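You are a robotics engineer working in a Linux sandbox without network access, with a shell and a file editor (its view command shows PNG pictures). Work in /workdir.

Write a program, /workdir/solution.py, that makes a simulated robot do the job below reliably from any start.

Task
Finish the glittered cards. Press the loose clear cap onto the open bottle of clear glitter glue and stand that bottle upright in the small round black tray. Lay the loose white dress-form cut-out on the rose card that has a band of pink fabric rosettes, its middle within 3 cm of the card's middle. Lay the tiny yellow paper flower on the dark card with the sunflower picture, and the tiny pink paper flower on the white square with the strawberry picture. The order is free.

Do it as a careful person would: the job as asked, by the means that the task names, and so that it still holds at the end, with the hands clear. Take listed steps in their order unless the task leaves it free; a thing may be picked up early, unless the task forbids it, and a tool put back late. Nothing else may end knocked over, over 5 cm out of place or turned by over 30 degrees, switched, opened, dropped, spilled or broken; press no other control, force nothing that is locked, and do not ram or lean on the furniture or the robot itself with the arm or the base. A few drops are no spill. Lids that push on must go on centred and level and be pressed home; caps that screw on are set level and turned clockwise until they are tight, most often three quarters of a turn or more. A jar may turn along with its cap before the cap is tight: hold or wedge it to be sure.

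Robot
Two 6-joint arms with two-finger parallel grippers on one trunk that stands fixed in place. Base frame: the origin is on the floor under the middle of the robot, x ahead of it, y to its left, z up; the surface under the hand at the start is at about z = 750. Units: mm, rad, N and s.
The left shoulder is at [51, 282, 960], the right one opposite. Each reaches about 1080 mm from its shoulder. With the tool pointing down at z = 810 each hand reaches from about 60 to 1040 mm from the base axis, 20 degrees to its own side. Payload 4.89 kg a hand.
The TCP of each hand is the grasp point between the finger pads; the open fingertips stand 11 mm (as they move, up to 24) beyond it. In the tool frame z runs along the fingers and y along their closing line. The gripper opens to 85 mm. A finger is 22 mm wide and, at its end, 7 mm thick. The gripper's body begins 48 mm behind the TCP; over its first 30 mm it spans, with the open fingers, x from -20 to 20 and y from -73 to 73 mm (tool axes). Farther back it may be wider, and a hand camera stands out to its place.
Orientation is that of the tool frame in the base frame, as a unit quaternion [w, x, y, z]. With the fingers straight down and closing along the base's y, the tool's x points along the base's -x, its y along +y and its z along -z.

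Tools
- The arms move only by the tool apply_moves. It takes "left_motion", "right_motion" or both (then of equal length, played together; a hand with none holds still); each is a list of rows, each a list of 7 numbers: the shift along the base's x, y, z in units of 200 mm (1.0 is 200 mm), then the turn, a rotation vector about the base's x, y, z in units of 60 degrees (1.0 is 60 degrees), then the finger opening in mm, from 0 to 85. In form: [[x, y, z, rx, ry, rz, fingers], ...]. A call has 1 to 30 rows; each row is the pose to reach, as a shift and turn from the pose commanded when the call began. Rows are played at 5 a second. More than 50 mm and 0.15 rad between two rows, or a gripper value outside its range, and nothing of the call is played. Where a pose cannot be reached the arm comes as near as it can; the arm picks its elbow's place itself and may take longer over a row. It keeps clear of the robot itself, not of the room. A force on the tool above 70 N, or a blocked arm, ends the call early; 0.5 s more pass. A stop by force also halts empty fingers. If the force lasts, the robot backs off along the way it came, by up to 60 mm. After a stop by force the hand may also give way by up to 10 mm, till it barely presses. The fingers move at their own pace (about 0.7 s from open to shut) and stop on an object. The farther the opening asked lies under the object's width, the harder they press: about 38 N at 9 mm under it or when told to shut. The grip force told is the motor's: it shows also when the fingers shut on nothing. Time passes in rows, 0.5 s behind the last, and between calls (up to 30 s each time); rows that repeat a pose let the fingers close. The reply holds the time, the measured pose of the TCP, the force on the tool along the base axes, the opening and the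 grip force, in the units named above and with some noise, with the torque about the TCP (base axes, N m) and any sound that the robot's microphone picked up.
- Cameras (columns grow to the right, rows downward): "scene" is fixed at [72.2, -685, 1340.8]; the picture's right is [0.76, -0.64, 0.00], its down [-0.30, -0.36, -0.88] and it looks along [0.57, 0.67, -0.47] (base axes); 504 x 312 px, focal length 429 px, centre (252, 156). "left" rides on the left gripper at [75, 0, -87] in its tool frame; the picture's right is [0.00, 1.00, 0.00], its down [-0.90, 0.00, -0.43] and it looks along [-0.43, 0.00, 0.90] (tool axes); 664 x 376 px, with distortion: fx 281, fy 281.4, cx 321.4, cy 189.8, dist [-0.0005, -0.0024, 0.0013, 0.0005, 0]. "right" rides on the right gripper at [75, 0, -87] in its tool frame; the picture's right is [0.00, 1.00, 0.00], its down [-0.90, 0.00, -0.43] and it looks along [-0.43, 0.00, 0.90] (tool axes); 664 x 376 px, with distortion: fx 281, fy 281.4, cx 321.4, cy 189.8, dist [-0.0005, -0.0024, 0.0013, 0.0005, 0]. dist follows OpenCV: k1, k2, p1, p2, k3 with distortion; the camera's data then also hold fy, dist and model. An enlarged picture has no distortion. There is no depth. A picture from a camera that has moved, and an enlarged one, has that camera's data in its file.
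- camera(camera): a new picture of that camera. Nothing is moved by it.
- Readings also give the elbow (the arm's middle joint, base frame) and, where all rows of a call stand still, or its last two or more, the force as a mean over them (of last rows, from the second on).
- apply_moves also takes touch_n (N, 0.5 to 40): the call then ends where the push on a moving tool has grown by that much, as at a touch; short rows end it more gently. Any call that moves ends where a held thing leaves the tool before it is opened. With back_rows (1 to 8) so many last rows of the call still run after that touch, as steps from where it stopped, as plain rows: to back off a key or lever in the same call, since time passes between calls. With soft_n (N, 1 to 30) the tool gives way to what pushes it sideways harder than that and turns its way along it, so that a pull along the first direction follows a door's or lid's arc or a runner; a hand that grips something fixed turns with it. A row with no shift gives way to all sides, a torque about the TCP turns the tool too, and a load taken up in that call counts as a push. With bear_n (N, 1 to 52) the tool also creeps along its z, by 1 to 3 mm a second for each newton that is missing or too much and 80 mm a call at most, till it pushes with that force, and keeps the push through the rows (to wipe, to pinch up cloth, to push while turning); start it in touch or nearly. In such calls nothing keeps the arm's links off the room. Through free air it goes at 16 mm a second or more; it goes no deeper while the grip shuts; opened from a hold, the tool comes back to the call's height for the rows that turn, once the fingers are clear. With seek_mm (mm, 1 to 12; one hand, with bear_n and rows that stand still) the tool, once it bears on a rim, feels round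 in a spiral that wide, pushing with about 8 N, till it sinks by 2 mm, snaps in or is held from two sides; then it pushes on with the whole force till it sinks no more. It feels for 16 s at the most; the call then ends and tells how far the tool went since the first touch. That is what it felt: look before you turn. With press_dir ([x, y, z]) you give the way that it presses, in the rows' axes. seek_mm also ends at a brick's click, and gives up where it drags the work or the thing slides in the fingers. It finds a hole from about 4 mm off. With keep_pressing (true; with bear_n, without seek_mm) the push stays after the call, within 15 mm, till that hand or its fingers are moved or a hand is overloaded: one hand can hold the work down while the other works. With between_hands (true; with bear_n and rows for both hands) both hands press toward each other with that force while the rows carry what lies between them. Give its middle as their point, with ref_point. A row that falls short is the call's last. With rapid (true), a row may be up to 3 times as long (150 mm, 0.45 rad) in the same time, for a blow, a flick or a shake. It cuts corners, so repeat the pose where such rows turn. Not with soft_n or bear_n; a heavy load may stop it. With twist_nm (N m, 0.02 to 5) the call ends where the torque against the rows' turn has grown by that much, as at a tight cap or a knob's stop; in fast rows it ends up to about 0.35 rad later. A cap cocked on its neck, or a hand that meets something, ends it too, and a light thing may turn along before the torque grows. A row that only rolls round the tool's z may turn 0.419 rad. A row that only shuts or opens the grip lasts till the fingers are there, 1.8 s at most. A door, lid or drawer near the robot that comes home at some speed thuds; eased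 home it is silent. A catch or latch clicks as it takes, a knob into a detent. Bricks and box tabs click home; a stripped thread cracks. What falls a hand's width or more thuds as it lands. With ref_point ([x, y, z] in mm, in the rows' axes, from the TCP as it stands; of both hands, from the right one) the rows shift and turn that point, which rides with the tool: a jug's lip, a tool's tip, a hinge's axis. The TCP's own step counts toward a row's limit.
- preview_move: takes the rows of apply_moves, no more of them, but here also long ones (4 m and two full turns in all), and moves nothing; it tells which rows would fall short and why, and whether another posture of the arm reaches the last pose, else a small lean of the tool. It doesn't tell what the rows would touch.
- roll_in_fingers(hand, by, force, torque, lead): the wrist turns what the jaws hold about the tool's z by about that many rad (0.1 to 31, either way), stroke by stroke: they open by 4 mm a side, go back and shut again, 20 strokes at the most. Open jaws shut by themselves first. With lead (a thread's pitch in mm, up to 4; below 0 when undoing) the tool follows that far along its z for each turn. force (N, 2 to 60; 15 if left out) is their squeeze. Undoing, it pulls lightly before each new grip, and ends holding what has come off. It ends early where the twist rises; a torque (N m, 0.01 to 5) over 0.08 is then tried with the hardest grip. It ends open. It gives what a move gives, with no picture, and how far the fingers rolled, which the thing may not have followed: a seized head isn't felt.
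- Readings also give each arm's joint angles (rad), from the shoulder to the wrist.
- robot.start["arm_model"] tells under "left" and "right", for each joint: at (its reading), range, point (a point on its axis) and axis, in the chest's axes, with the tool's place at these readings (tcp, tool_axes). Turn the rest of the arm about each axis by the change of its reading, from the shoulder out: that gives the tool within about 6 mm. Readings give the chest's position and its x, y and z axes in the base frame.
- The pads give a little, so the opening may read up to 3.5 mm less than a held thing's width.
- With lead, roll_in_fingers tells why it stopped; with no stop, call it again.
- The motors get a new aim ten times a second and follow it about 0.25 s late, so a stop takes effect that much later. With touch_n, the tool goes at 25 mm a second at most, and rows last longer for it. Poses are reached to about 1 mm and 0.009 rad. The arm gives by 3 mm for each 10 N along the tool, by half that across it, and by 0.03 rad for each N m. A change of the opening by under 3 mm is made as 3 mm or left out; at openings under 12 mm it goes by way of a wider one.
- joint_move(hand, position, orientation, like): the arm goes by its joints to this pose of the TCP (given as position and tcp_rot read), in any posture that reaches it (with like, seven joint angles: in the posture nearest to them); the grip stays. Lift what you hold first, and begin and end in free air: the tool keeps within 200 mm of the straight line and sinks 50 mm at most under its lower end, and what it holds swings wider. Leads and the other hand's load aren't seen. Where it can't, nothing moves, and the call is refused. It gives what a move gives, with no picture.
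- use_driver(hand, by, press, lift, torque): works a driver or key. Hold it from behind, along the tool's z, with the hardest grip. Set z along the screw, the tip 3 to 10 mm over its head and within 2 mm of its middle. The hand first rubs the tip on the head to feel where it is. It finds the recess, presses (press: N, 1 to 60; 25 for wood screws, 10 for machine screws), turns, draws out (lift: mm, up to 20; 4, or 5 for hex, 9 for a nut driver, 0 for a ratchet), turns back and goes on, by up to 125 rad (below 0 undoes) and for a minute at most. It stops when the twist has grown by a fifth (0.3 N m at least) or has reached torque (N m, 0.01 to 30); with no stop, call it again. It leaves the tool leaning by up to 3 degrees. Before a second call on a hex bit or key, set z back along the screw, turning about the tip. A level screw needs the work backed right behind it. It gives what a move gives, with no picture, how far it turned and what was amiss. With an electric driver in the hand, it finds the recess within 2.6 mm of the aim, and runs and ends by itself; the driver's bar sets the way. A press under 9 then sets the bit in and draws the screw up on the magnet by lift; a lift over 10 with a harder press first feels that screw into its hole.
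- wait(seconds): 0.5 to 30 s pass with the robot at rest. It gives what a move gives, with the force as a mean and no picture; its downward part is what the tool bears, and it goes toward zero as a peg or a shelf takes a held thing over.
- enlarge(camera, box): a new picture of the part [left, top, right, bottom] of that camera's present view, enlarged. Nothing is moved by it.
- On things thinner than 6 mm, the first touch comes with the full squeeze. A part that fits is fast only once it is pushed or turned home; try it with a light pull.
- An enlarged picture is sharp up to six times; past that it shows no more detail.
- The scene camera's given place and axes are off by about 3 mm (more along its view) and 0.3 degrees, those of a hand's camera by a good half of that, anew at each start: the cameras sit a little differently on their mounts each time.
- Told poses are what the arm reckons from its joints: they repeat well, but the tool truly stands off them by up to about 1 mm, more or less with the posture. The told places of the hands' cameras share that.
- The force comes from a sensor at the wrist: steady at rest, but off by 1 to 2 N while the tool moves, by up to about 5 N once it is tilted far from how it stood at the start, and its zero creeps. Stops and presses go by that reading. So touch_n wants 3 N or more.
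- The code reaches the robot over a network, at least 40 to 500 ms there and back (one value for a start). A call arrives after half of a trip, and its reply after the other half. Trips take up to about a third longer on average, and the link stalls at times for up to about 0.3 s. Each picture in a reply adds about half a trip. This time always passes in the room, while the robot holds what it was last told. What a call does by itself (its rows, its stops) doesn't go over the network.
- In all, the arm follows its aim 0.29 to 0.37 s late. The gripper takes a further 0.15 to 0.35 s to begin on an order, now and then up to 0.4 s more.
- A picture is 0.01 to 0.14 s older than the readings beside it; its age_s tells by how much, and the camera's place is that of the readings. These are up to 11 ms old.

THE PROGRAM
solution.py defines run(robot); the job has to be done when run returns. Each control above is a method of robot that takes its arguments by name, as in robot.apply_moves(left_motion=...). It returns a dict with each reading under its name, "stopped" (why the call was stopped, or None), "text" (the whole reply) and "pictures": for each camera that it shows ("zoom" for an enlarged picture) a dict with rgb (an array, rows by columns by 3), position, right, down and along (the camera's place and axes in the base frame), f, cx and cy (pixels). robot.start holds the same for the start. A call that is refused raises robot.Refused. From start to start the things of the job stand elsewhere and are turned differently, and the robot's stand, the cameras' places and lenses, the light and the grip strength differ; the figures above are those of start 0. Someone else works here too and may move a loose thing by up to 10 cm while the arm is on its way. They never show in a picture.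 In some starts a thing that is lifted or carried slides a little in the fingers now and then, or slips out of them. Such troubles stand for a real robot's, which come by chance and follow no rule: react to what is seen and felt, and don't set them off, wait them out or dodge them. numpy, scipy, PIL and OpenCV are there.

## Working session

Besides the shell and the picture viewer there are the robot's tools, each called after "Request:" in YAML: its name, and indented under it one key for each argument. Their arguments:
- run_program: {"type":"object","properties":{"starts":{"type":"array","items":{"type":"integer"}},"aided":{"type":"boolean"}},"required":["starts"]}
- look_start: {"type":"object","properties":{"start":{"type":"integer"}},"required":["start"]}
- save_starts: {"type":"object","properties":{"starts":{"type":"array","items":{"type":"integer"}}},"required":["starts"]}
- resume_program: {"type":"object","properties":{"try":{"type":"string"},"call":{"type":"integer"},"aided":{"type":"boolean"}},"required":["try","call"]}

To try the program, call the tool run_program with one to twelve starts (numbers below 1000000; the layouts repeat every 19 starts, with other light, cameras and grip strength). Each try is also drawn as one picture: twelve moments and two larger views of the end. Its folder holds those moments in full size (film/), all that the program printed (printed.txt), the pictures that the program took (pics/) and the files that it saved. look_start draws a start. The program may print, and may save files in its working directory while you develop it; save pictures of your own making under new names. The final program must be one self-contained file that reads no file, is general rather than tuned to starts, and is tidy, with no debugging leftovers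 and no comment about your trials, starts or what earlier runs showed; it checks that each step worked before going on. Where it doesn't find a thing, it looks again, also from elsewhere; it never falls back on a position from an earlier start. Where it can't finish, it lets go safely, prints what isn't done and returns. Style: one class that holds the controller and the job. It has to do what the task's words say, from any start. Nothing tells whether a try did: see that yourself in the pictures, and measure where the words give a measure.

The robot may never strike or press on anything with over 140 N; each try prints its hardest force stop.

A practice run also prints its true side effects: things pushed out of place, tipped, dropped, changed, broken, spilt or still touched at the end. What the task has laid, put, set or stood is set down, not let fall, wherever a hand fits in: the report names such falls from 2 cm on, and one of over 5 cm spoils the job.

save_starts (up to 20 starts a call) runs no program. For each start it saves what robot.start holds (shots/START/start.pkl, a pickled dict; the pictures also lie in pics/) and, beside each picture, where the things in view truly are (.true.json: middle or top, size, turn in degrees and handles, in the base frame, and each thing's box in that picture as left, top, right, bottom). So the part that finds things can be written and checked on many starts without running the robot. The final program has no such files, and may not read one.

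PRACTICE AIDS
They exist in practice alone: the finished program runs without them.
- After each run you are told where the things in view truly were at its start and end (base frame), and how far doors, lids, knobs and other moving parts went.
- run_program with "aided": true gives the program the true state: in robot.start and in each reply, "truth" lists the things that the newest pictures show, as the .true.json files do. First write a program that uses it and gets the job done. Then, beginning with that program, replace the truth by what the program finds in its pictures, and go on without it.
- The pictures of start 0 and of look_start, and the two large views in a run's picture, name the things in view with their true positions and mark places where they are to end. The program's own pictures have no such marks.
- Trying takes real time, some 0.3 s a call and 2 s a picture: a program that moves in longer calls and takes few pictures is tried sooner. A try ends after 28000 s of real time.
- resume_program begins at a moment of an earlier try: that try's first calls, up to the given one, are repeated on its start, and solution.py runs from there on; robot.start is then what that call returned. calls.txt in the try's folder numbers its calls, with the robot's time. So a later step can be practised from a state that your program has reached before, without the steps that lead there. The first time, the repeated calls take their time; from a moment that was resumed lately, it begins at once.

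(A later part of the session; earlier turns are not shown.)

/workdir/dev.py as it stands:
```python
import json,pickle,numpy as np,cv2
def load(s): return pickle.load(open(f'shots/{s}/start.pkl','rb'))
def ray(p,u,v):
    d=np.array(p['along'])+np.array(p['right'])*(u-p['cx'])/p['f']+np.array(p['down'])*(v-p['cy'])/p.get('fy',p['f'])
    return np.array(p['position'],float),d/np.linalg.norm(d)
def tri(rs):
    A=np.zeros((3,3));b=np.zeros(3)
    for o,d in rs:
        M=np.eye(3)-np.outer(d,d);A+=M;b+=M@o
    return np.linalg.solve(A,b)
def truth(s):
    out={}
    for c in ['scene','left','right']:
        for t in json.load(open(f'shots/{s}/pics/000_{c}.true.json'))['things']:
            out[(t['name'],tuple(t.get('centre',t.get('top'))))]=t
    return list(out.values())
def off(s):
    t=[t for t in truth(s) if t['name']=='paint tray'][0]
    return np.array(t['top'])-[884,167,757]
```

```bash
cd /workdir; ls -R runs/002_start0; cat runs/002_start0/calls.txt | cut -c1-200; cat > mont.py <<'E'
import sys,glob
from PIL import Image,ImageDraw
def mont(files,out,cols=2,scale=1):
    ims=[Image.open(f).convert('RGB') for f in files]
    ims=[i.resize((int(i.width*scale),int(i.height*scale)),Image.LANCZOS) if scale!=1 else i for i in ims]
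    w=max(i.width for i in ims);h=max(i.height for i in ims)
    M=Image.new('RGB',(w*cols,h*((len(ims)+cols-1)//cols)))
    for k,(i,f) in enumerate(zip(ims,files)):
        M.paste(i,(k%cols*w,k//cols*h));ImageDraw.Draw(M).text((k%cols*w+3,k//cols*h+2),'/'.join(f.split('/')[-3:]),fill=(0,255,0))
    M.save(out)
if __name__=='__main__':
    mont(sys.argv[4:],sys.argv[1],int(sys.argv[2]),float(sys.argv[3]))
E
F=($(ls runs/002_start0/pics/*.png)); echo ${#F[@]}; python3 mont.py pics/a.png 2 1 ${F[@]:3:6}; python3 mont.py pics/b.png 2 1 ${F[@]:9:12}
```

```text
runs/002_start0:
calls.txt
film
film.png
pics
printed.txt
solution.py

runs/002_start0/film:
00_0s.png
01_6s.png
02_6s.png
03_11s.png
04_17s.png
05_17s.png
06_17s.png
07_17s.png
08_18s.png
09_25s.png
10_25s.png
11_25s.png

runs/002_start0/pics:
000_left.json
000_left.png
000_right.json
000_right.png
000_scene.json
000_scene.png
002_right.json
002_right.png
004_right.json
004_right.png
005_zoom.json
005_zoom.png
008_right.json
008_right.png
009_zoom.json
009_zoom.png
010_zoom.json
010_zoom.png
014_left.json
014_left.png
016_left.json
016_left.png
019_left.json
019_left.png
020_scene.json
020_scene.png
022_left.json
022_left.png
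023_scene.json
023_scene.png
025_left.json
025_left.png
027_left.json
027_left.png
030_left.json
030_left.png
031_zoom.json
031_zoom.png
1 2.5 s apply_moves
2 2.6 s camera
3 4.2 s apply_moves
4 4.3 s camera
5 4.5 s enlarge
6 6.1 s apply_moves
7 6.2 s camera
8 6.3 s enlarge
9 6.5 s enlarge
10 8.9 s apply_moves
11 11.4 s apply_moves
12 11.5 s camera
13 13.9 s apply_moves
14 14.0 s camera
15 16.6 s apply_moves
16 16.7 s camera
17 16.8 s camera
18 18.2 s apply_moves
19 18.3 s camera
20 18.5 s camera
21 20.1 s apply_moves
22 20.1 s camera
23 22.1 s apply_moves
24 22.1 s camera
25 24.8 s apply_moves
26 24.8 s camera
27 25.0 s enlarge
19
```

View /workdir/pics/a.png

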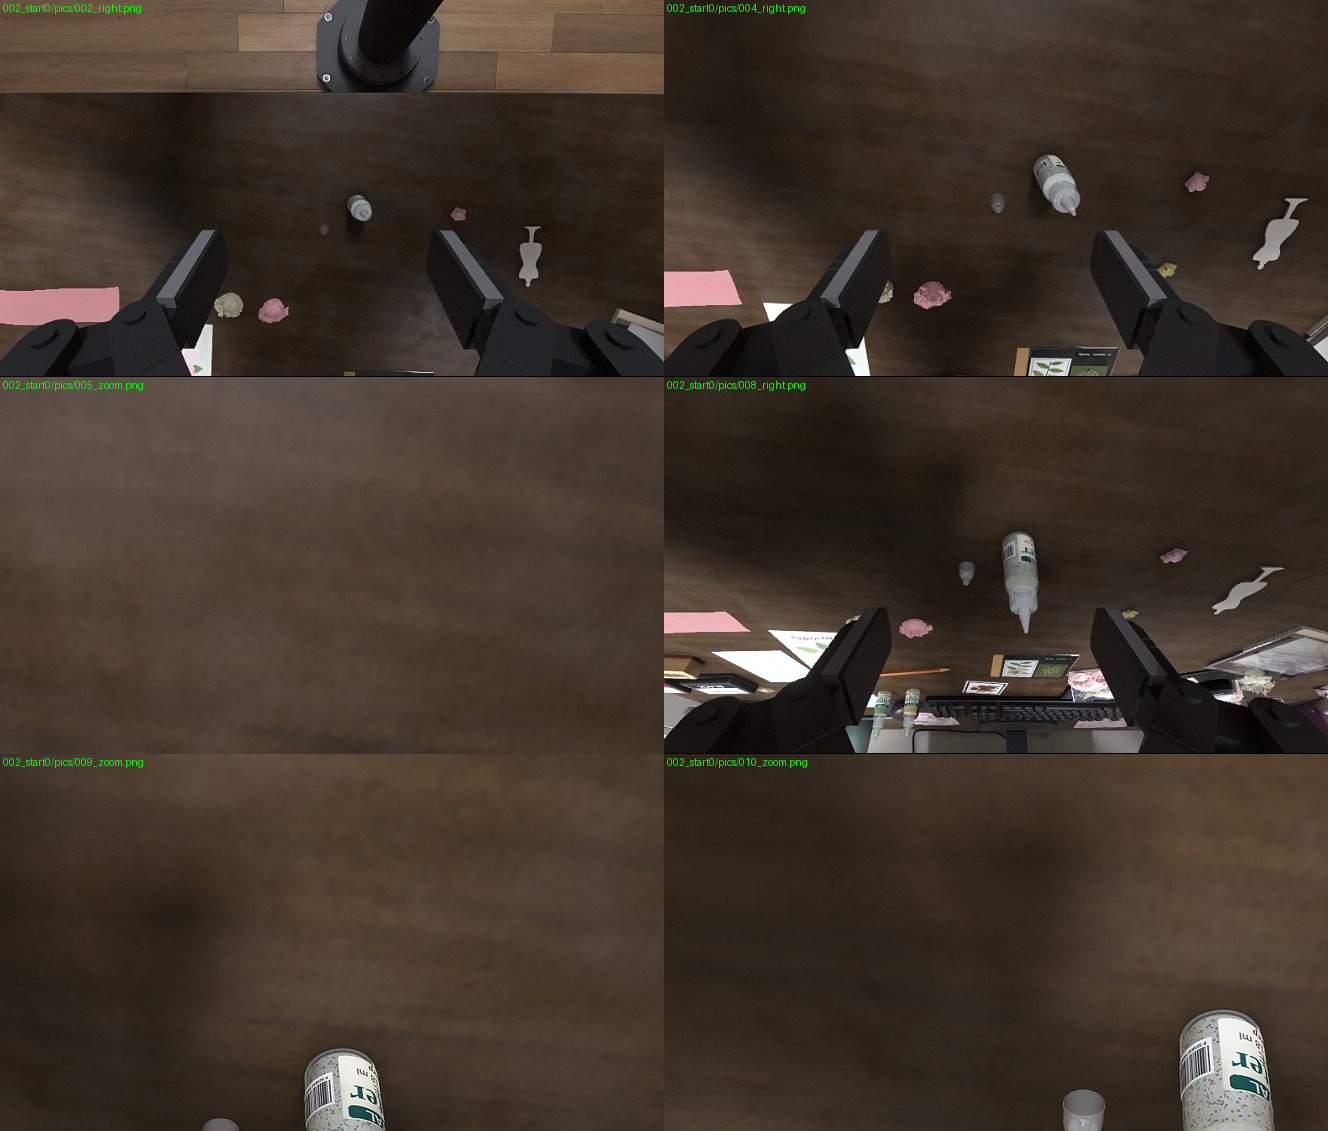

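View /workdir/pics/b.png

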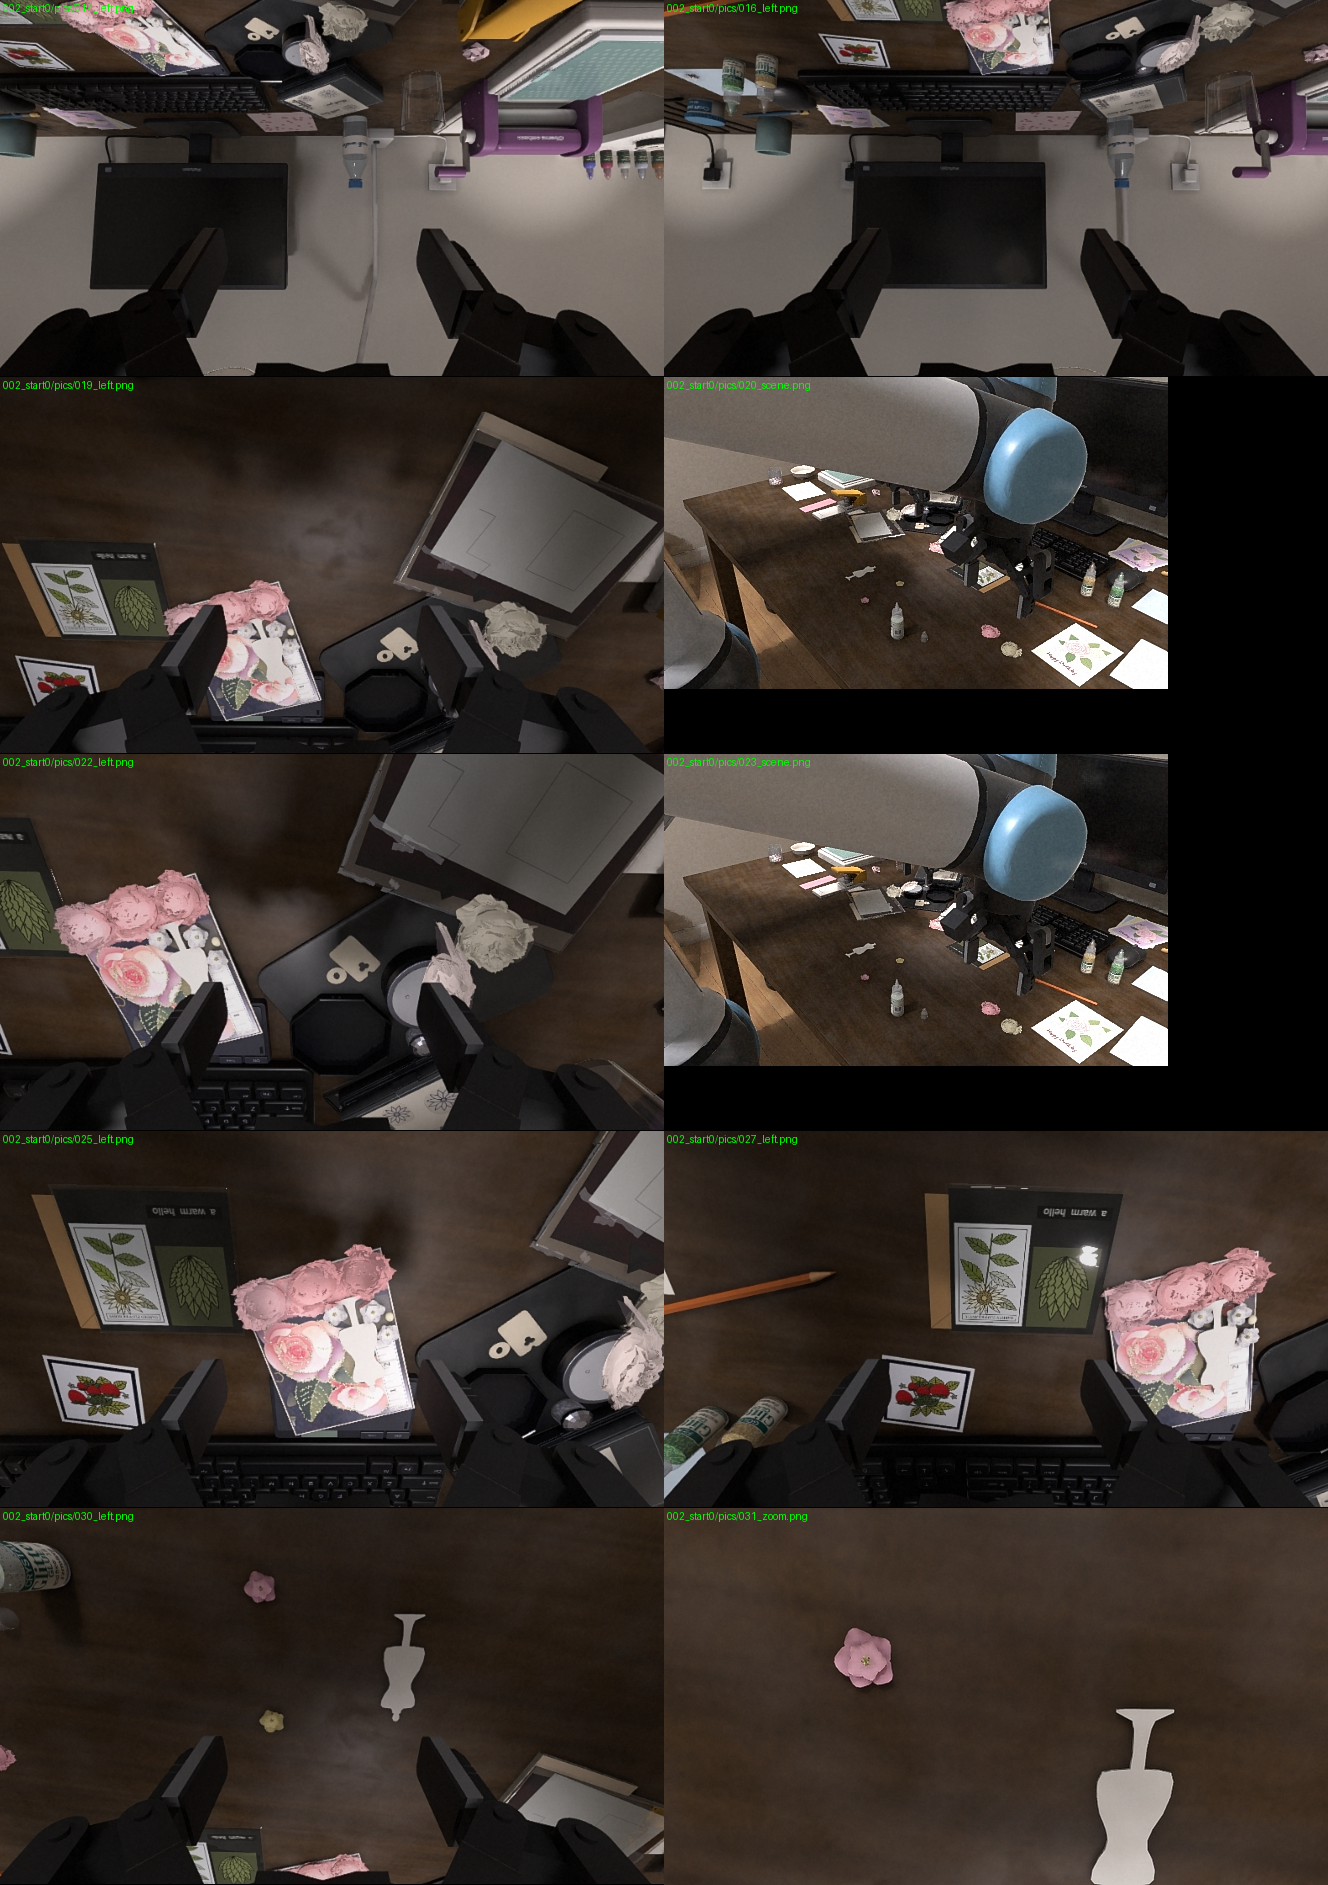

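```bash
cd /workdir && cat > base.txt <<'E'
import numpy as np, time, pickle
from scipy.spatial.transform import Rotation as Rot
DOWN=Rot.from_quat([0,1,0,0])
def q2r(q): return Rot.from_quat([q[1],q[2],q[3],q[0]])
def ori(yaw=0,pitch=0): return Rot.from_euler('z',yaw,degrees=True)*Rot.from_euler('y',pitch,degrees=True)*DOWN
class C:
    def __init__(s,robot):
        s.r=robot;s.last=robot.start;s.gap={'left':85,'right':85};s.pic={}
    def pos(s,h): return np.array(s.last[h+'_position'])
    def rep(s,h,tag=''):
        L=s.last
        print(tag,h,L[h+'_position'],'q',L[h+'_tcp_rot'],'F',L[h+'_contact_force'],'T',L[h+'_torque'],'gap',L[h+'_finger_gap'],L[h+'_grasp_force'],L['stopped'],L['clock'],[l for l in L['text'].split('\n') if not l.startswith(('left','right','chest','clock'))])
    def move(s,h,p,R=None,gap=None,step=35,hold=0,**kw):
        p0=s.pos(h);R0=q2r(s.last[h+'_tcp_rot'])
        if gap is not None: s.gap[h]=gap
        d=np.array(p)-p0;w=np.zeros(3) if R is None else (R*R0.inv()).as_rotvec()
        n=int(min(30-hold,max(2,np.ceil(np.linalg.norm(d)/step),np.ceil(np.linalg.norm(w)/.13))))
        rows=[[*(d*k/n/200),*(w*k/n/(np.pi/3)),s.gap[h]] for k in range(1,n+1)]
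        rows=[[float(x) for x in r] for r in rows]
        rows+=[rows[-1]]*hold
        s.last=s.r.apply_moves(**{h+'_motion':rows},**kw)
        s.rep(h,'move %s'%np.round(p,1))
        return s.last
    def grip(s,h,g):
        s.gap[h]=g
        s.last=s.r.apply_moves(**{h+'_motion':[[0,0,0,0,0,0,float(g)]]*3});s.rep(h,'grip %s'%g)
    def look(s,h):
        r=s.r.camera(camera=h);s.pic[h]=r['pictures'][h];s.truth=r.get('truth');return s.pic[h]
    def zoom(s,h,P,mm):
        p=s.look(h);d=np.array(P)-p['position'];z=d@p['along']
        u=p['cx']+p['f']*(d@p['right'])/z;v=p['cy']+p['f']*(d@p['down'])/z;r=mm/2*p['f']/z
        r=max(r,31)
        return s.r.enlarge(camera=h,box=[int(max(0,u-r*1.76)),int(max(0,v-r)),int(min(664,u+r*1.76)),int(min(376,v+r))])['pictures']['zoom']
E
cat base.txt > solution.py; cat >> solution.py <<'E'
def run(robot):
    c=C(robot)
    c.move('left',[560,250,1000],ori(0,-85))
    c.look('left')
    c.move('left',[560,20,1000],ori(0,-85))
    c.look('left')
    c.move('left',[560,250,950],ori(0,0))
    c.move('left',[450,250,800],ori(0,0))
    for g in [85,60,40,30,20,0]:
        c.grip('left',g)
        c.move('left',[450,250,755],step=3,touch_n=4)
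        c.last=robot.wait(seconds=.5);c.rep('left','wait')
        c.move('left',[450,250,785])
    c.look('left')
    c.move('left',[450,300,950])
    c.move('right',[400,-200,950],ori(0,0))
    c.move('right',[440,-180,850],ori(0,-55))
    c.zoom('right',[500,-200,760],30)
    c.zoom('right',[467,-156,795],100)
    c.zoom('right',[467,-156,820],40)
    c.move('right',[400,-200,950],ori(0,0))
    c.move('right',[500,-200,860],ori(-45,0),gap=35)
    c.zoom('right',[500,-200,760],30)
    c.move('right',[500,-200,860],ori(45,0),gap=35)
    c.move('right',[500,-200,805],ori(45,0),gap=35)
    c.zoom('right',[500,-200,760],30)
    print([t for t in c.truth if 'glue' in t['name']])
E
```

```text
(no output)
```

Request:
run_program:
  starts: [0]
  aided: true

```text
start 0: the program ran to its end; ended at 65 s after 48 calls; force stops 0; side effects: none; picture: runs/003_start0/film.png
truly, at the start (base frame, mm): glitter glue bottle middle [467.0, -156.0, 791.0], turned -171.0 degrees; paint tray top [884.0, 167.0, 757.0], turned -90.0 degrees; chipboard dress form middle [538.0, 80.0, 752.0], turned -90.0 degrees; rose card middle [825.0, 28.0, 758.0], turned -74.0 degrees; paper flower middle [580.0, -20.0, 753.0], turned -90.0 degrees; sunflower card middle [758.0, -99.0, 751.0], turned -92.0 degrees; paper flower middle [480.0, -20.0, 753.0], turned -90.0 degrees; strawberry card topper middle [876.0, -184.0, 750.0], turned -100.0 degrees; paper pad middle [664.0, 246.0, 752.0], turned -110.0 degrees; card kit pack middle [712.0, 271.0, 756.0], turned -110.0 degrees; punch lever middle [718.0, 425.0, 806.0], turned to -0.0 degrees (shut 0.0, open 20.0); cream rosette middle [786.0, 273.0, 767.0]; blush rosette middle [822.0, 240.0, 786.0]; old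 card front middle [705.0, -415.0, 750.0], turned -94.0 degrees; chiffon rosette middle [608.0, -331.0, 755.0]; punch ram middle [715.0, 425.0, 786.0], slid to -0.0 (shut 0.0, open 16.0)
truly, at the end (base frame, mm): glitter glue bottle middle [467.0, -156.0, 791.0], turned -171.0 degrees; chipboard dress form middle [538.0, 80.0, 752.0], turned -90.0 degrees; sunflower card middle [758.0, -99.0, 751.0], turned -92.0 degrees; paper flower middle [480.0, -20.0, 753.0], turned -90.0 degrees; strawberry card topper middle [876.0, -184.0, 750.0], turned -100.0 degrees; glitter glue cap middle [500.0, -200.0, 760.0], turned -90.0 degrees; chiffon rosette middle [616.0, -270.0, 755.0]; chiffon rosette middle [608.0, -331.0, 755.0]; sealed kraft envelope middle [759.0, -111.0, 750.0], turned -92.0 degrees; old card front middle [705.0, -415.0, 750.0], turned -94.0 degrees; coloured pencil middle [778.0, -321.0, 753.0], turned -168.0 degrees; punch lever middle [718.0, 425.0, 806.0], turned to -0.0 degrees (shut 0.0, open 20.0); punch ram middle [715.0, 425.0, 786.0], slid to -0.0 (shut 0.0, open 16.0); circle punch middle [685.0, 405.0, 775.0], turned -90.0 degrees; card strip middle [655.0, 515.0, 750.0], turned -86.0 degrees; glitter glue bottle middle [888.0, -325.0, 791.0], turned -102.0 degrees
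truly, parts that move: punch lever turns from 0 (shut) to 20 (open) degrees: -0 at the start, -0 to -0 on the way, -0 at the end; punch ram slides from 0 (shut) to 16 (open) mm: -0 at the start, -0 to -0 on the way, -0 at the end
he row's line, as far along as the tool got"]
wait left [450.2, 250.0, 774.3] q [0.0, -0.004, 1.0, 0.001] F [0.0, -0.1, 0.6] T [0.03, 0.02, 0.0] gap 20.4 0.1 None 40.9 []
move [450 250 785] left [450.3, 249.6, 784.8] q [0.0, -0.004, 1.0, 0.001] F [0.0, -0.2, -0.3] T [0.02, 0.0, -0.01] gap 20.4 0.0 None 42.0 []
grip 0 left [450.3, 249.6, 784.8] q [0.0, -0.004, 1.0, 0.001] F [0.2, -0.1, -0.1] T [0.02, 0.04, -0.01] gap 0.0 27.1 None 43.8 []
move [450 250 755] left [450.5, 249.8, 774.1] q [0.0, -0.004, 1.0, 0.001] F [0.2, -0.3, 0.8] T [0.01, 0.02, 0.0] gap 0.0 27.1 stopped in row 6 (left hand): the force on the tool changed by as much as was asked; the commanded pose now lies on the row's line, as far along as the tool got 45.6 ["stopped in row 6 (left hand): the force on the tool changed by as much as was asked; the commanded pose now lies on the row's line, as far along as the tool got"]
wait left [450.5, 249.8, 774.1] q [0.0, -0.004, 1.0, 0.001] F [0.0, -0.1, 0.7] T [-0.01, 0.02, 0.01] gap 0.0 27.0 None 46.7 []
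move [450 250 785] left [449.6, 250.6, 784.9] q [0.001, -0.003, 1.0, 0.001] F [0.0, -0.4, -0.2] T [0.04, 0.01, 0.0] gap 0.0 26.8 None 47.8 []
move [450 300 950] left [449.5, 300.0, 950.2] q [0.001, -0.003, 1.0, 0.0] F [-0.2, -0.2, -0.2] T [0.02, -0.03, 0.0] gap 0.0 26.8 None 49.9 []
move [ 400 -200  950] right [399.2, -200.4, 950.0] q [0.001, 0.001, 1.0, -0.001] F [0.1, -0.1, 0.1] T [0.03, 0.0, 0.04] gap 85.1 0.1 None 52.6 []
move [ 440 -180  850] right [440.7, -179.6, 850.3] q [0.459, 0.001, 0.889, 0.001] F [-0.9, -1.5, -0.9] T [0.15, -0.24, 0.18] gap 85.1 0.1 None 55.0 []
move [ 400 -200  950] right [399.9, -200.1, 950.0] q [0.003, 0.0, 1.0, 0.003] F [-0.2, 0.3, -0.4] T [-0.04, -0.03, 0.01] gap 85.1 0.0 None 58.1 []
move [ 500 -200  860] right [499.8, -200.0, 859.5] q [-0.003, 0.382, 0.924, -0.001] F [0.3, 0.5, -0.3] T [-0.07, 0.02, 0.02] gap 34.7 0.0 None 60.3 []
move [ 500 -200  860] right [500.5, -200.0, 860.1] q [0.0, -0.384, 0.923, 0.001] F [0.4, 0.1, -0.5] T [-0.02, 0.05, 0.03] gap 34.7 0.1 None 63.9 []
move [ 500 -200  805] right [499.9, -200.1, 805.5] q [0.0, -0.384, 0.924, 0.001] F [0.3, 0.6, -0.1] T [-0.09, 0.05, 0.06] gap 34.7 0.1 None 65.1 []
[{'name': 'glitter glue bottle', 'centre': [467.0, -156.0, 791.0], 'size': [25.0, 25.0, 82.0], 'yaw': -171.0, 'tilt': 0, 'foot_top_z': [750.0, 832.0]}, {'name': 'glitter glue cap', 'centre': [500.0, -200.0, 760.0], 'size': [14.0, 12.0, 21.0], 'yaw': -90.0, 'tilt': 0, 'foot_top_z': [750.0, 771.0]}]
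```

```bash
cd /workdir; grep -E '^wait' runs/003_start0/printed.txt | cut -c1-150; F=($(ls runs/003_start0/pics/*.png)); echo ${F[@]}; python3 mont.py pics/a.png 2 1 ${F[@]:3:3} $(ls runs/003_start0/pics/*zoom.png)
```

```text
wait left [450.3, 250.1, 761.0] q [-0.001, -0.004, 1.0, 0.001] F [0.2, 0.0, 1.3] T [0.0, 0.04, 0.01] gap 85.1 0.1 None 17.0 []
wait left [450.0, 250.0, 768.9] q [0.0, -0.004, 1.0, 0.001] F [-0.1, 0.1, 1.0] T [0.01, -0.04, 0.01] gap 60.5 0.0 None 23.2 []
wait left [449.7, 249.9, 772.7] q [0.0, -0.004, 1.0, 0.001] F [-0.1, 0.0, 1.3] T [0.0, 0.01, 0.02] gap 40.3 0.0 None 29.1 []
wait left [449.8, 250.2, 773.6] q [0.0, -0.004, 1.0, 0.001] F [-0.4, -0.3, 0.7] T [0.03, -0.04, 0.01] gap 30.5 0.0 None 35.0 []
wait left [450.2, 250.0, 774.3] q [0.0, -0.004, 1.0, 0.001] F [0.0, -0.1, 0.6] T [0.03, 0.02, 0.0] gap 20.4 0.1 None 40.9 []
wait left [450.5, 249.8, 774.1] q [0.0, -0.004, 1.0, 0.001] F [0.0, -0.1, 0.7] T [-0.01, 0.02, 0.01] gap 0.0 27.0 None 46.7 []
runs/003_start0/pics/000_left.png runs/003_start0/pics/000_right.png runs/003_start0/pics/000_scene.png runs/003_start0/pics/002_left.png runs/003_start0/pics/005_left.png runs/003_start0/pics/039_left.png runs/003_start0/pics/044_right.png runs/003_start0/pics/045_zoom.png runs/003_start0/pics/046_right.png runs/003_start0/pics/047_zoom.png runs/003_start0/pics/048_right.png runs/003_start0/pics/049_zoom.png runs/003_start0/pics/053_right.png runs/003_start0/pics/054_zoom.png runs/003_start0/pics/058_right.png runs/003_start0/pics/059_zoom.png
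```

View /workdir/pics/a.png

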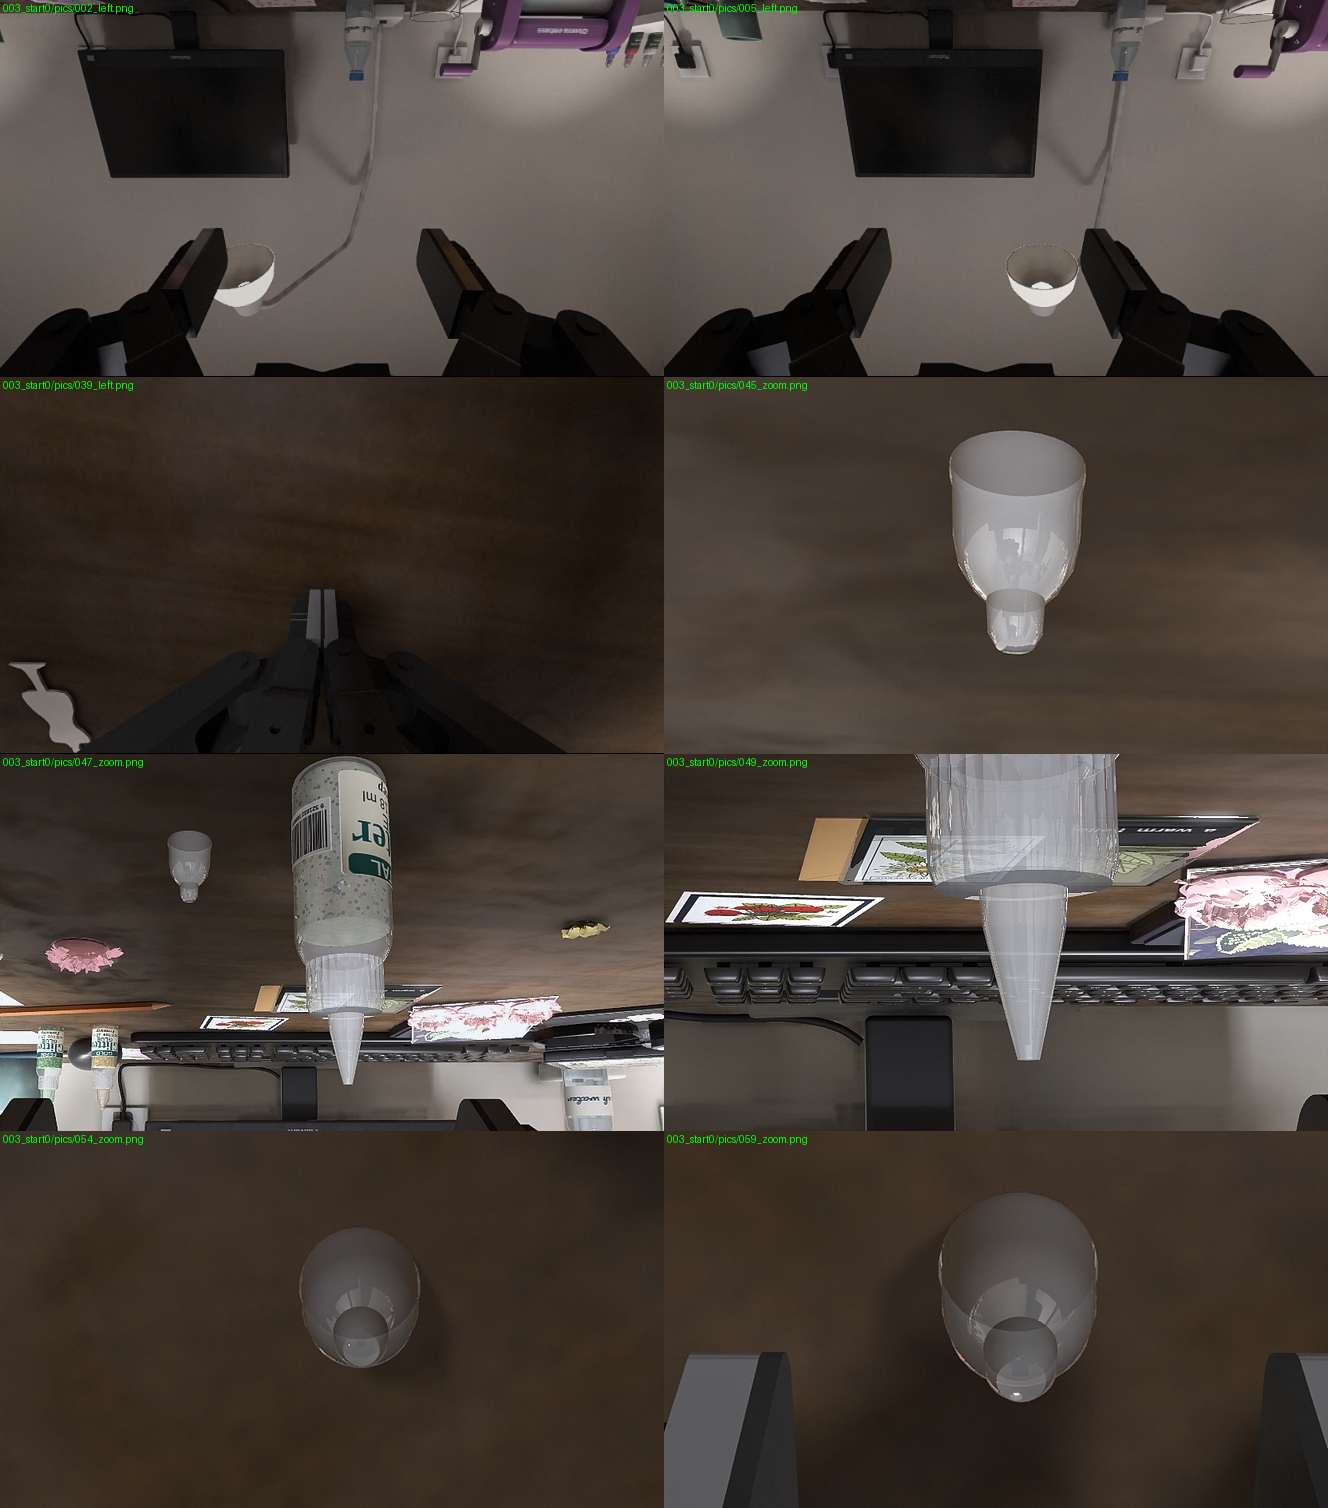

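```bash
cd /workdir && cat >> dev.py <<'E'
def pic(path):
    p=json.load(open(path.replace('.png','.json')))
    for k in ['position','right','down','along']: p[k]=np.array(p[k],float)
    p['rgb']=cv2.imread(path)[:,:,::-1].copy()
    return p
def proj(p,P):
    d=np.array(P,float)-p['position'];z=d@p['along']
    return np.stack([p['cx']+p['f']*(d@p['right'])/z,p['cy']+p.get('fy',p['f'])*(d@p['down'])/z],-1)
def onz(p,u,v,z):
    o,d=ray(p,u,v);return o+d*(z-o[2])/d[2]
E
python3 -c "
from dev import *
D='runs/003_start0/pics/'
a=pic(D+'002_left.png');b=pic(D+'005_left.png')
print('near',tri([ray(a,235,289),ray(b,379,288)]),'far',tri([ray(a,252,244),ray(b,375,244)]))
print(onz(a,235,289,1190),onz(b,379,288,1190),onz(a,252,244,1190),onz(b,375,244,1190),onz(b,342,265,1190),onz(b,414,265,1190))
# rectify side view onto vertical plane through axis
def side(p,c,z0,z1,w,sc):
    n=np.array(c+[0.])-p['position'];n[2]=0;n/=np.linalg.norm(n);t=np.array([-n[1],n[0],0])
    s,z=np.meshgrid(np.arange(-w,w,1/sc),np.arange(z1,z0,-1/sc))
    P=np.array(c+[0.])+s[...,None]*t+z[...,None]*[0,0,1]
    uv=proj(p,P).astype(np.float32);im=cv2.remap(p['rgb'],uv[...,0],uv[...,1],cv2.INTER_CUBIC)
    for zz in range(z0,z1,5):
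        y=int((z1-zz)*sc);cv2.line(im,(0,y),(20,y),(255,255,0));cv2.putText(im,str(zz),(22,y+4),0,.4,(255,255,0))
    for ss in range(-w,w,5): x=int((ss+w)*sc);cv2.line(im,(x,0),(x,10),(255,255,0))
    return im
A=side(pic(D+'047_zoom.png'),[467,-156],740,840,20,8);B=side(pic(D+'045_zoom.png'),[500,-200],740,780,15,20);Cc=side(pic(D+'049_zoom.png'),[467,-156],800,840,15,20)
cv2.imwrite('pics/a.png',np.hstack([A,B,Cc])[:,:,::-1])
"
```

```text
near [ 830.59949035  113.5131987  1236.60076253] far [ 921.42484671  121.66143239 1210.48985547]
[ 773.03746371  134.90980651 1190.        ] [ 776.02295409   99.40421898 1190.        ] [ 886.96544502  131.34715397 1190.        ] [ 888.48719499  114.28739495 1190.        ] [ 827.83775629   52.96641427 1190.        ] [ 828.0494468   162.97563968 1190.        ]
```

View /workdir/pics/a.png

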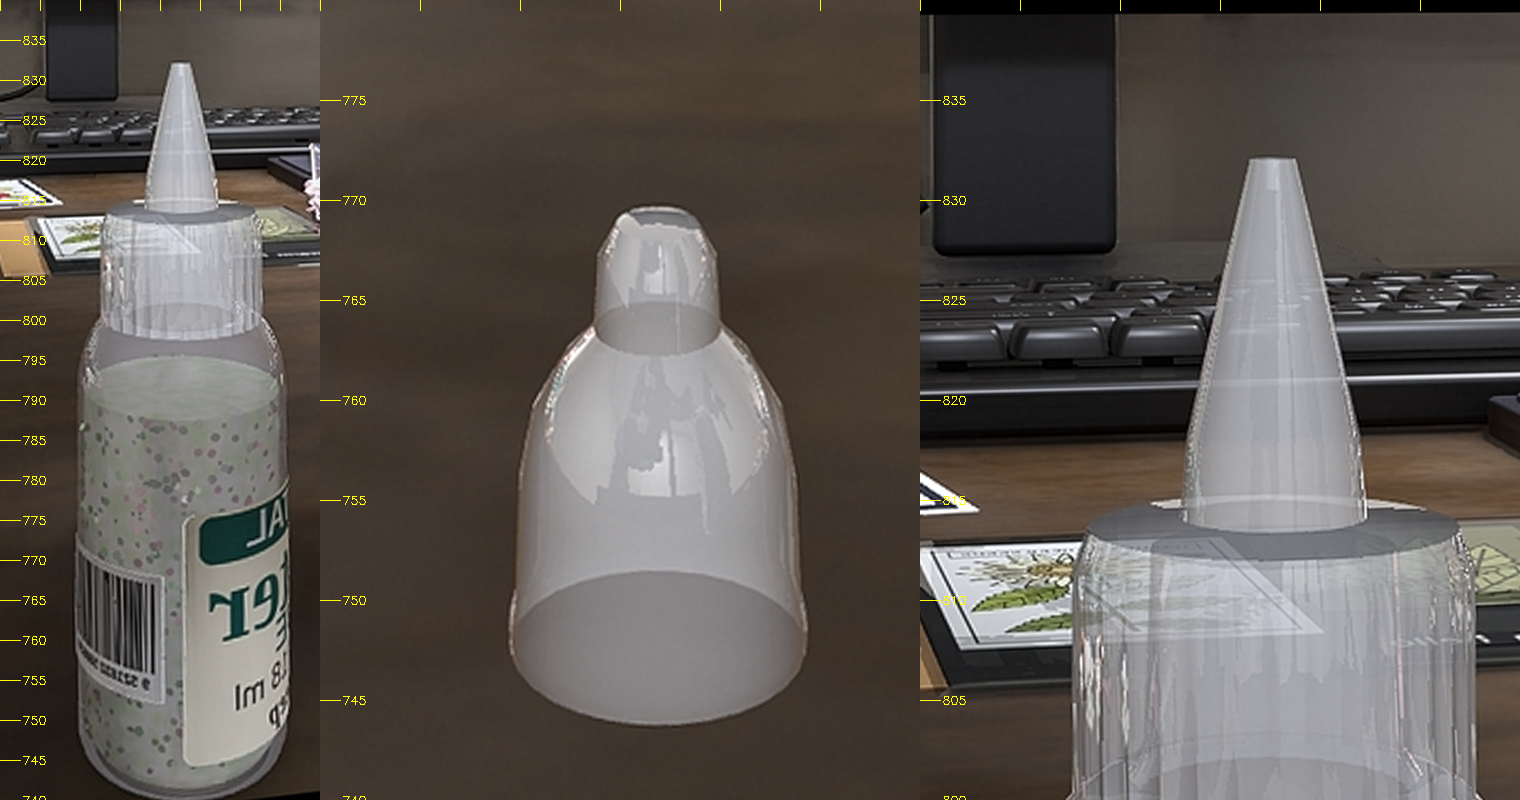

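```bash
cd /workdir && cat base.txt > solution.py; cat >> solution.py <<'E'
def run(robot):
    c=C(robot)
    def tr(h,*w):
        c.look(h);print('TRUTH',[(t['name'],t.get('centre'),t.get('yaw'),t.get('tilt'),t.get('foot_top_z')) for t in c.truth if any(x in t['name'] for x in w)])
    h='right'
    c.move(h,[500,-200,880],ori(45,0),gap=30)
    c.move(h,[500,-200,800],ori(45,0))
    c.move(h,[500,-200,776],ori(45,0),step=8,touch_n=4)
    c.grip(h,5)
    c.move(h,[500,-200,800],ori(45,0),step=10)
    c.zoom(h,[500,-200,785],30)
    c.move(h,[500,-200,870],ori(45,0))
    c.move(h,[467,-156,865],ori(45,0))
    c.zoom(h,[467,-156,835],50)
    tr(h,'glue')
    c.move(h,[467,-156,850],ori(45,0),step=3,touch_n=3)
    c.zoom(h,[467,-156,825],50)
    c.move(h,[467,-156,835],ori(45,0),step=2,touch_n=3)
    c.zoom(h,[467,-156,825],50)
    tr(h,'glue')
    for f in [5,10,15,20,25,30,35]:
        c.last=robot.apply_moves(right_motion=[[0,0,0,0,0,0,5]]*6,bear_n=f);c.rep(h,'bear %d'%f)
    c.zoom(h,[467,-156,825],50)
    tr(h,'glue')
    c.move(h,c.pos(h)+[0,0,10],step=2)
    c.zoom(h,[467,-156,825],50)
    tr(h,'glue')
    c.move(h,c.pos(h)-[0,0,15],step=2,touch_n=3)
    c.grip(h,30)
    c.move(h,[467,-156,900])
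    c.zoom(h,[467,-156,810],90)
    tr(h,'glue')
    # pink flower
    c.move(h,[480,-20,900],ori(0,0),gap=32)
    c.move(h,[480,-20,785],ori(0,0))
    c.move(h,[480,-20,765],step=3,touch_n=3)
    c.move(h,c.pos(h)+[0,0,1.5])
    c.grip(h,14)
    c.move(h,[480,-20,800],step=10)
    c.zoom(h,[480,-20,778],40)
    tr(h,'flower')
    c.move(h,[700,-100,810],ori(0,0))
    c.move(h,[876,-184,810],ori(0,0))
    c.move(h,[876,-184,765],ori(0,0),step=4,touch_n=3)
    c.move(h,c.pos(h)+[0,0,1])
    c.grip(h,30)
    c.move(h,[876,-184,830])
    tr(h,'flower','straw')
    c.move(h,[600,-400,950])
    # dress
    h='left'
    c.move(h,[550,80,880],ori(0,0),gap=45)
    c.move(h,[550,80,785],ori(0,0))
    c.move(h,[550,80,765],step=3,touch_n=3)
    c.move(h,c.pos(h)+[0,0,2])
    c.grip(h,18)
    c.move(h,[550,80,820],step=10)
    c.zoom(h,[550,80,795],90)
    tr(h,'dress')
    c.move(h,[837,28,820],ori(0,0))
    c.move(h,[837,28,770],ori(0,0),step=4,touch_n=3)
    c.look(h)
    c.grip(h,36)
    c.move(h,[837,28,850])
    tr(h,'dress','rose card')
    # bottle
    c.move(h,[467,-156,900],ori(-30,0),gap=50)
    c.move(h,[467,-156,802],step=15)
    c.grip(h,16)
    c.move(h,[467,-156,840],step=15)
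    tr(h,'glue')
    c.move(h,[700,150,840],ori(0,0))
    c.move(h,[884,167,840],ori(0,0))
    c.look(h)
    c.move(h,[884,167,795],ori(0,0),step=4,touch_n=3)
    c.grip(h,40)
    c.move(h,[884,167,870])
    c.move(h,[780,167,870])
    tr(h,'glue','tray')
    c.move(h,[600,250,950])
E
```

```text
(no output)
```

Request:
run_program:
  starts: [0]
  aided: true

```text
start 0: the program ran to its end; ended at 104 s after 85 calls; force stops 0; side effects: glue crystal tipped; picture: runs/004_start0/film.png
truly, at the start (base frame, mm): glitter glue bottle middle [467.0, -156.0, 791.0], turned -171.0 degrees; paint tray top [884.0, 167.0, 757.0], turned -90.0 degrees; chipboard dress form middle [538.0, 80.0, 752.0], turned -90.0 degrees; rose card middle [825.0, 28.0, 758.0], turned -74.0 degrees; paper flower middle [580.0, -20.0, 753.0], turned -90.0 degrees; sunflower card middle [758.0, -99.0, 751.0], turned -92.0 degrees; paper flower middle [480.0, -20.0, 753.0], turned -90.0 degrees; strawberry card topper middle [876.0, -184.0, 750.0], turned -100.0 degrees; paper pad middle [664.0, 246.0, 752.0], turned -110.0 degrees; card kit pack middle [712.0, 271.0, 756.0], turned -110.0 degrees; punch lever middle [718.0, 425.0, 806.0], turned to -0.0 degrees (shut 0.0, open 20.0); cream rosette middle [786.0, 273.0, 767.0]; blush rosette middle [822.0, 240.0, 786.0]; old card front middle [705.0, -415.0, 750.0], turned -94.0 degrees; chiffon rosette middle [608.0, -331.0, 755.0]; punch ram middle [715.0, 425.0, 786.0], slid to -0.0 (shut 0.0, open 16.0)
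truly, at the end (base frame, mm): glitter glue bottle middle [436.0, -110.0, 763.0], turned -112.0 degrees; paint tray top [884.0, 167.0, 757.0], turned -90.0 degrees; chipboard dress form middle [826.0, 31.0, 764.0], turned -92.0 degrees; rose card middle [825.0, 31.0, 758.0], turned -74.0 degrees; paper flower middle [580.0, -20.0, 753.0], turned -90.0 degrees; sunflower card middle [758.0, -99.0, 751.0], turned -92.0 degrees; paper flower middle [556.0, -35.0, 752.0], turned 173.0 degrees; strawberry card topper middle [876.0, -184.0, 750.0], turned -100.0 degrees; chiffon rosette middle [608.0, -331.0, 755.0]; paper pad middle [664.0, 246.0, 752.0], turned -110.0 degrees; card kit pack middle [712.0, 271.0, 756.0], turned -110.0 degrees; old card front middle [705.0, -415.0, 750.0], turned -94.0 degrees; chiffon rosette middle [616.0, -270.0, 755.0]; punch lever middle [718.0, 425.0, 806.0], turned to -0.0 degrees (shut 0.0, open 20.0); cream rosette middle [786.0, 273.0, 767.0]; punch ram middle [715.0, 425.0, 786.0], slid to -0.0 (shut 0.0, open 16.0)
truly, parts that move: punch lever turns from 0 (shut) to 20 (open) degrees: -0 at the start, -0 to -0 on the way, -0 at the end; punch ram slides from 0 (shut) to 16 (open) mm: -0 at the start, -0 to -0 on the way, -0 at the end; front flap turns from 0 (shut) to 175 (open) degrees: -0 at the start, -0 to -0 on the way, -0 at the end; down arrow key slides from 0 (shut) to 3 (open) mm: -0 at the start, -0 to -0 on the way, -0 at the end; left arrow key slides from 0 (shut) to 3 (open) mm: -0 at the start, -0 to -0 on the way, -0 at the end; right arrow key slides from 0 (shut) to 3 (open) mm: -0 at the start, -0 to -0 on the way, -0 at the end; right ctrl key slides from 0 (shut) to 3 (open) mm: -0 at the start, -0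 to -0 on the way, -0 at the end; up arrow key slides from 0 (shut) to 3 (open) mm: -0 at the start, -0 to -0 on the way, -0 at the end
02, 0.01, 0.0] gap 36.4 0.0 None 79.4 []
move [837  28 850] left [836.8, 28.8, 850.3] q [0.001, 0.002, 1.0, 0.0] F [0.0, -0.3, 0.0] T [0.03, 0.02, 0.0] gap 36.4 0.0 None 80.6 []
TRUTH [('chipboard dress form', [826.0, 31.0, 764.0], -92.0, 5, [761.0, 768.0]), ('rose card', [825.0, 31.0, 758.0], -74.0, 5, [750.0, 766.0])]
move [ 467 -156  900] left [467.5, -156.5, 899.6] q [-0.003, 0.26, 0.966, 0.001] F [0.3, 0.3, 0.4] T [-0.04, 0.05, 0.0] gap 50.4 0.0 None 83.9 []
move [ 467 -156  802] left [466.6, -156.0, 802.3] q [-0.004, 0.259, 0.966, 0.0] F [-0.1, -0.5, 0.9] T [0.06, -0.01, 0.01] gap 50.4 0.1 None 86.1 []
grip 16 left [466.5, -156.0, 802.3] q [-0.004, 0.259, 0.966, 0.0] F [-0.3, -0.3, 0.9] T [0.04, -0.02, 0.01] gap 25.2 31.6 None 88.0 []
move [ 467 -156  840] left [467.3, -155.3, 839.9] q [-0.003, 0.259, 0.966, 0.0] F [-0.2, -0.3, 0.2] T [0.03, -0.03, -0.01] gap 24.9 0.6 None 89.4 []
TRUTH [('glitter glue bottle', [418.0, -116.0, 766.0], -114.0, 86, [746.0, 787.0]), ('glitter glue cap', [888.0, -325.0, 826.0], -102.0, 0, [815.0, 836.0]), ('glitter glue bottle', [888.0, -325.0, 791.0], -102.0, 0, [750.0, 832.0])]
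move [700 150 840] left [472.5, -149.2, 839.7] q [-0.003, 0.254, 0.967, -0.001] F [-0.1, -0.2, 0.5] T [0.02, -0.03, 0.01] gap 15.7 0.0 stopped in row 1 (left hand): the held thing left the tool; the commanded pose is now the measured one 90.2 ['stopped in row 1 (left hand): the held thing left the tool; the commanded pose is now the measured one']
move [884 167 840] left [883.7, 166.7, 840.5] q [-0.002, 0.0, 1.0, -0.001] F [-0.3, -0.1, 0.3] T [0.0, -0.06, 0.0] gap 15.7 0.1 None 94.0 []
move [884 167 795] left [884.4, 167.4, 793.9] q [0.001, 0.0, 1.0, 0.003] F [-0.2, -0.2, 0.8] T [0.02, -0.03, 0.0] gap 15.7 0.1 None 97.2 []
grip 40 left [884.4, 167.4, 793.8] q [0.001, 0.0, 1.0, 0.003] F [-0.3, -0.3, 1.0] T [0.03, -0.03, 0.0] gap 40.3 0.1 None 99.2 []
move [884 167 870] left [884.0, 167.5, 870.6] q [0.002, 0.0, 1.0, 0.003] F [0.0, 0.0, 0.0] T [-0.01, 0.01, 0.0] gap 40.3 0.0 None 100.6 []
move [780 167 870] left [779.1, 166.2, 870.1] q [0.003, 0.0, 1.0, 0.003] F [0.2, -0.2, 0.6] T [0.02, 0.05, 0.0] gap 40.3 0.2 None 102.0 []
TRUTH [('glitter glue bottle', [436.0, -110.0, 763.0], -112.0, 90, [750.0, 776.0]), ('paint tray', None, -90.0, None, None), ('paint tray', [884.0, 167.0, 761.0], -90.0, 0, [755.0, 767.0])]
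move [600 250 950] left [600.5, 250.2, 949.6] q [0.003, 0.0, 1.0, 0.002] F [0.2, -0.4, 0.2] T [0.05, 0.05, 0.0] gap 40.3 0.0 None 104.3 []
```

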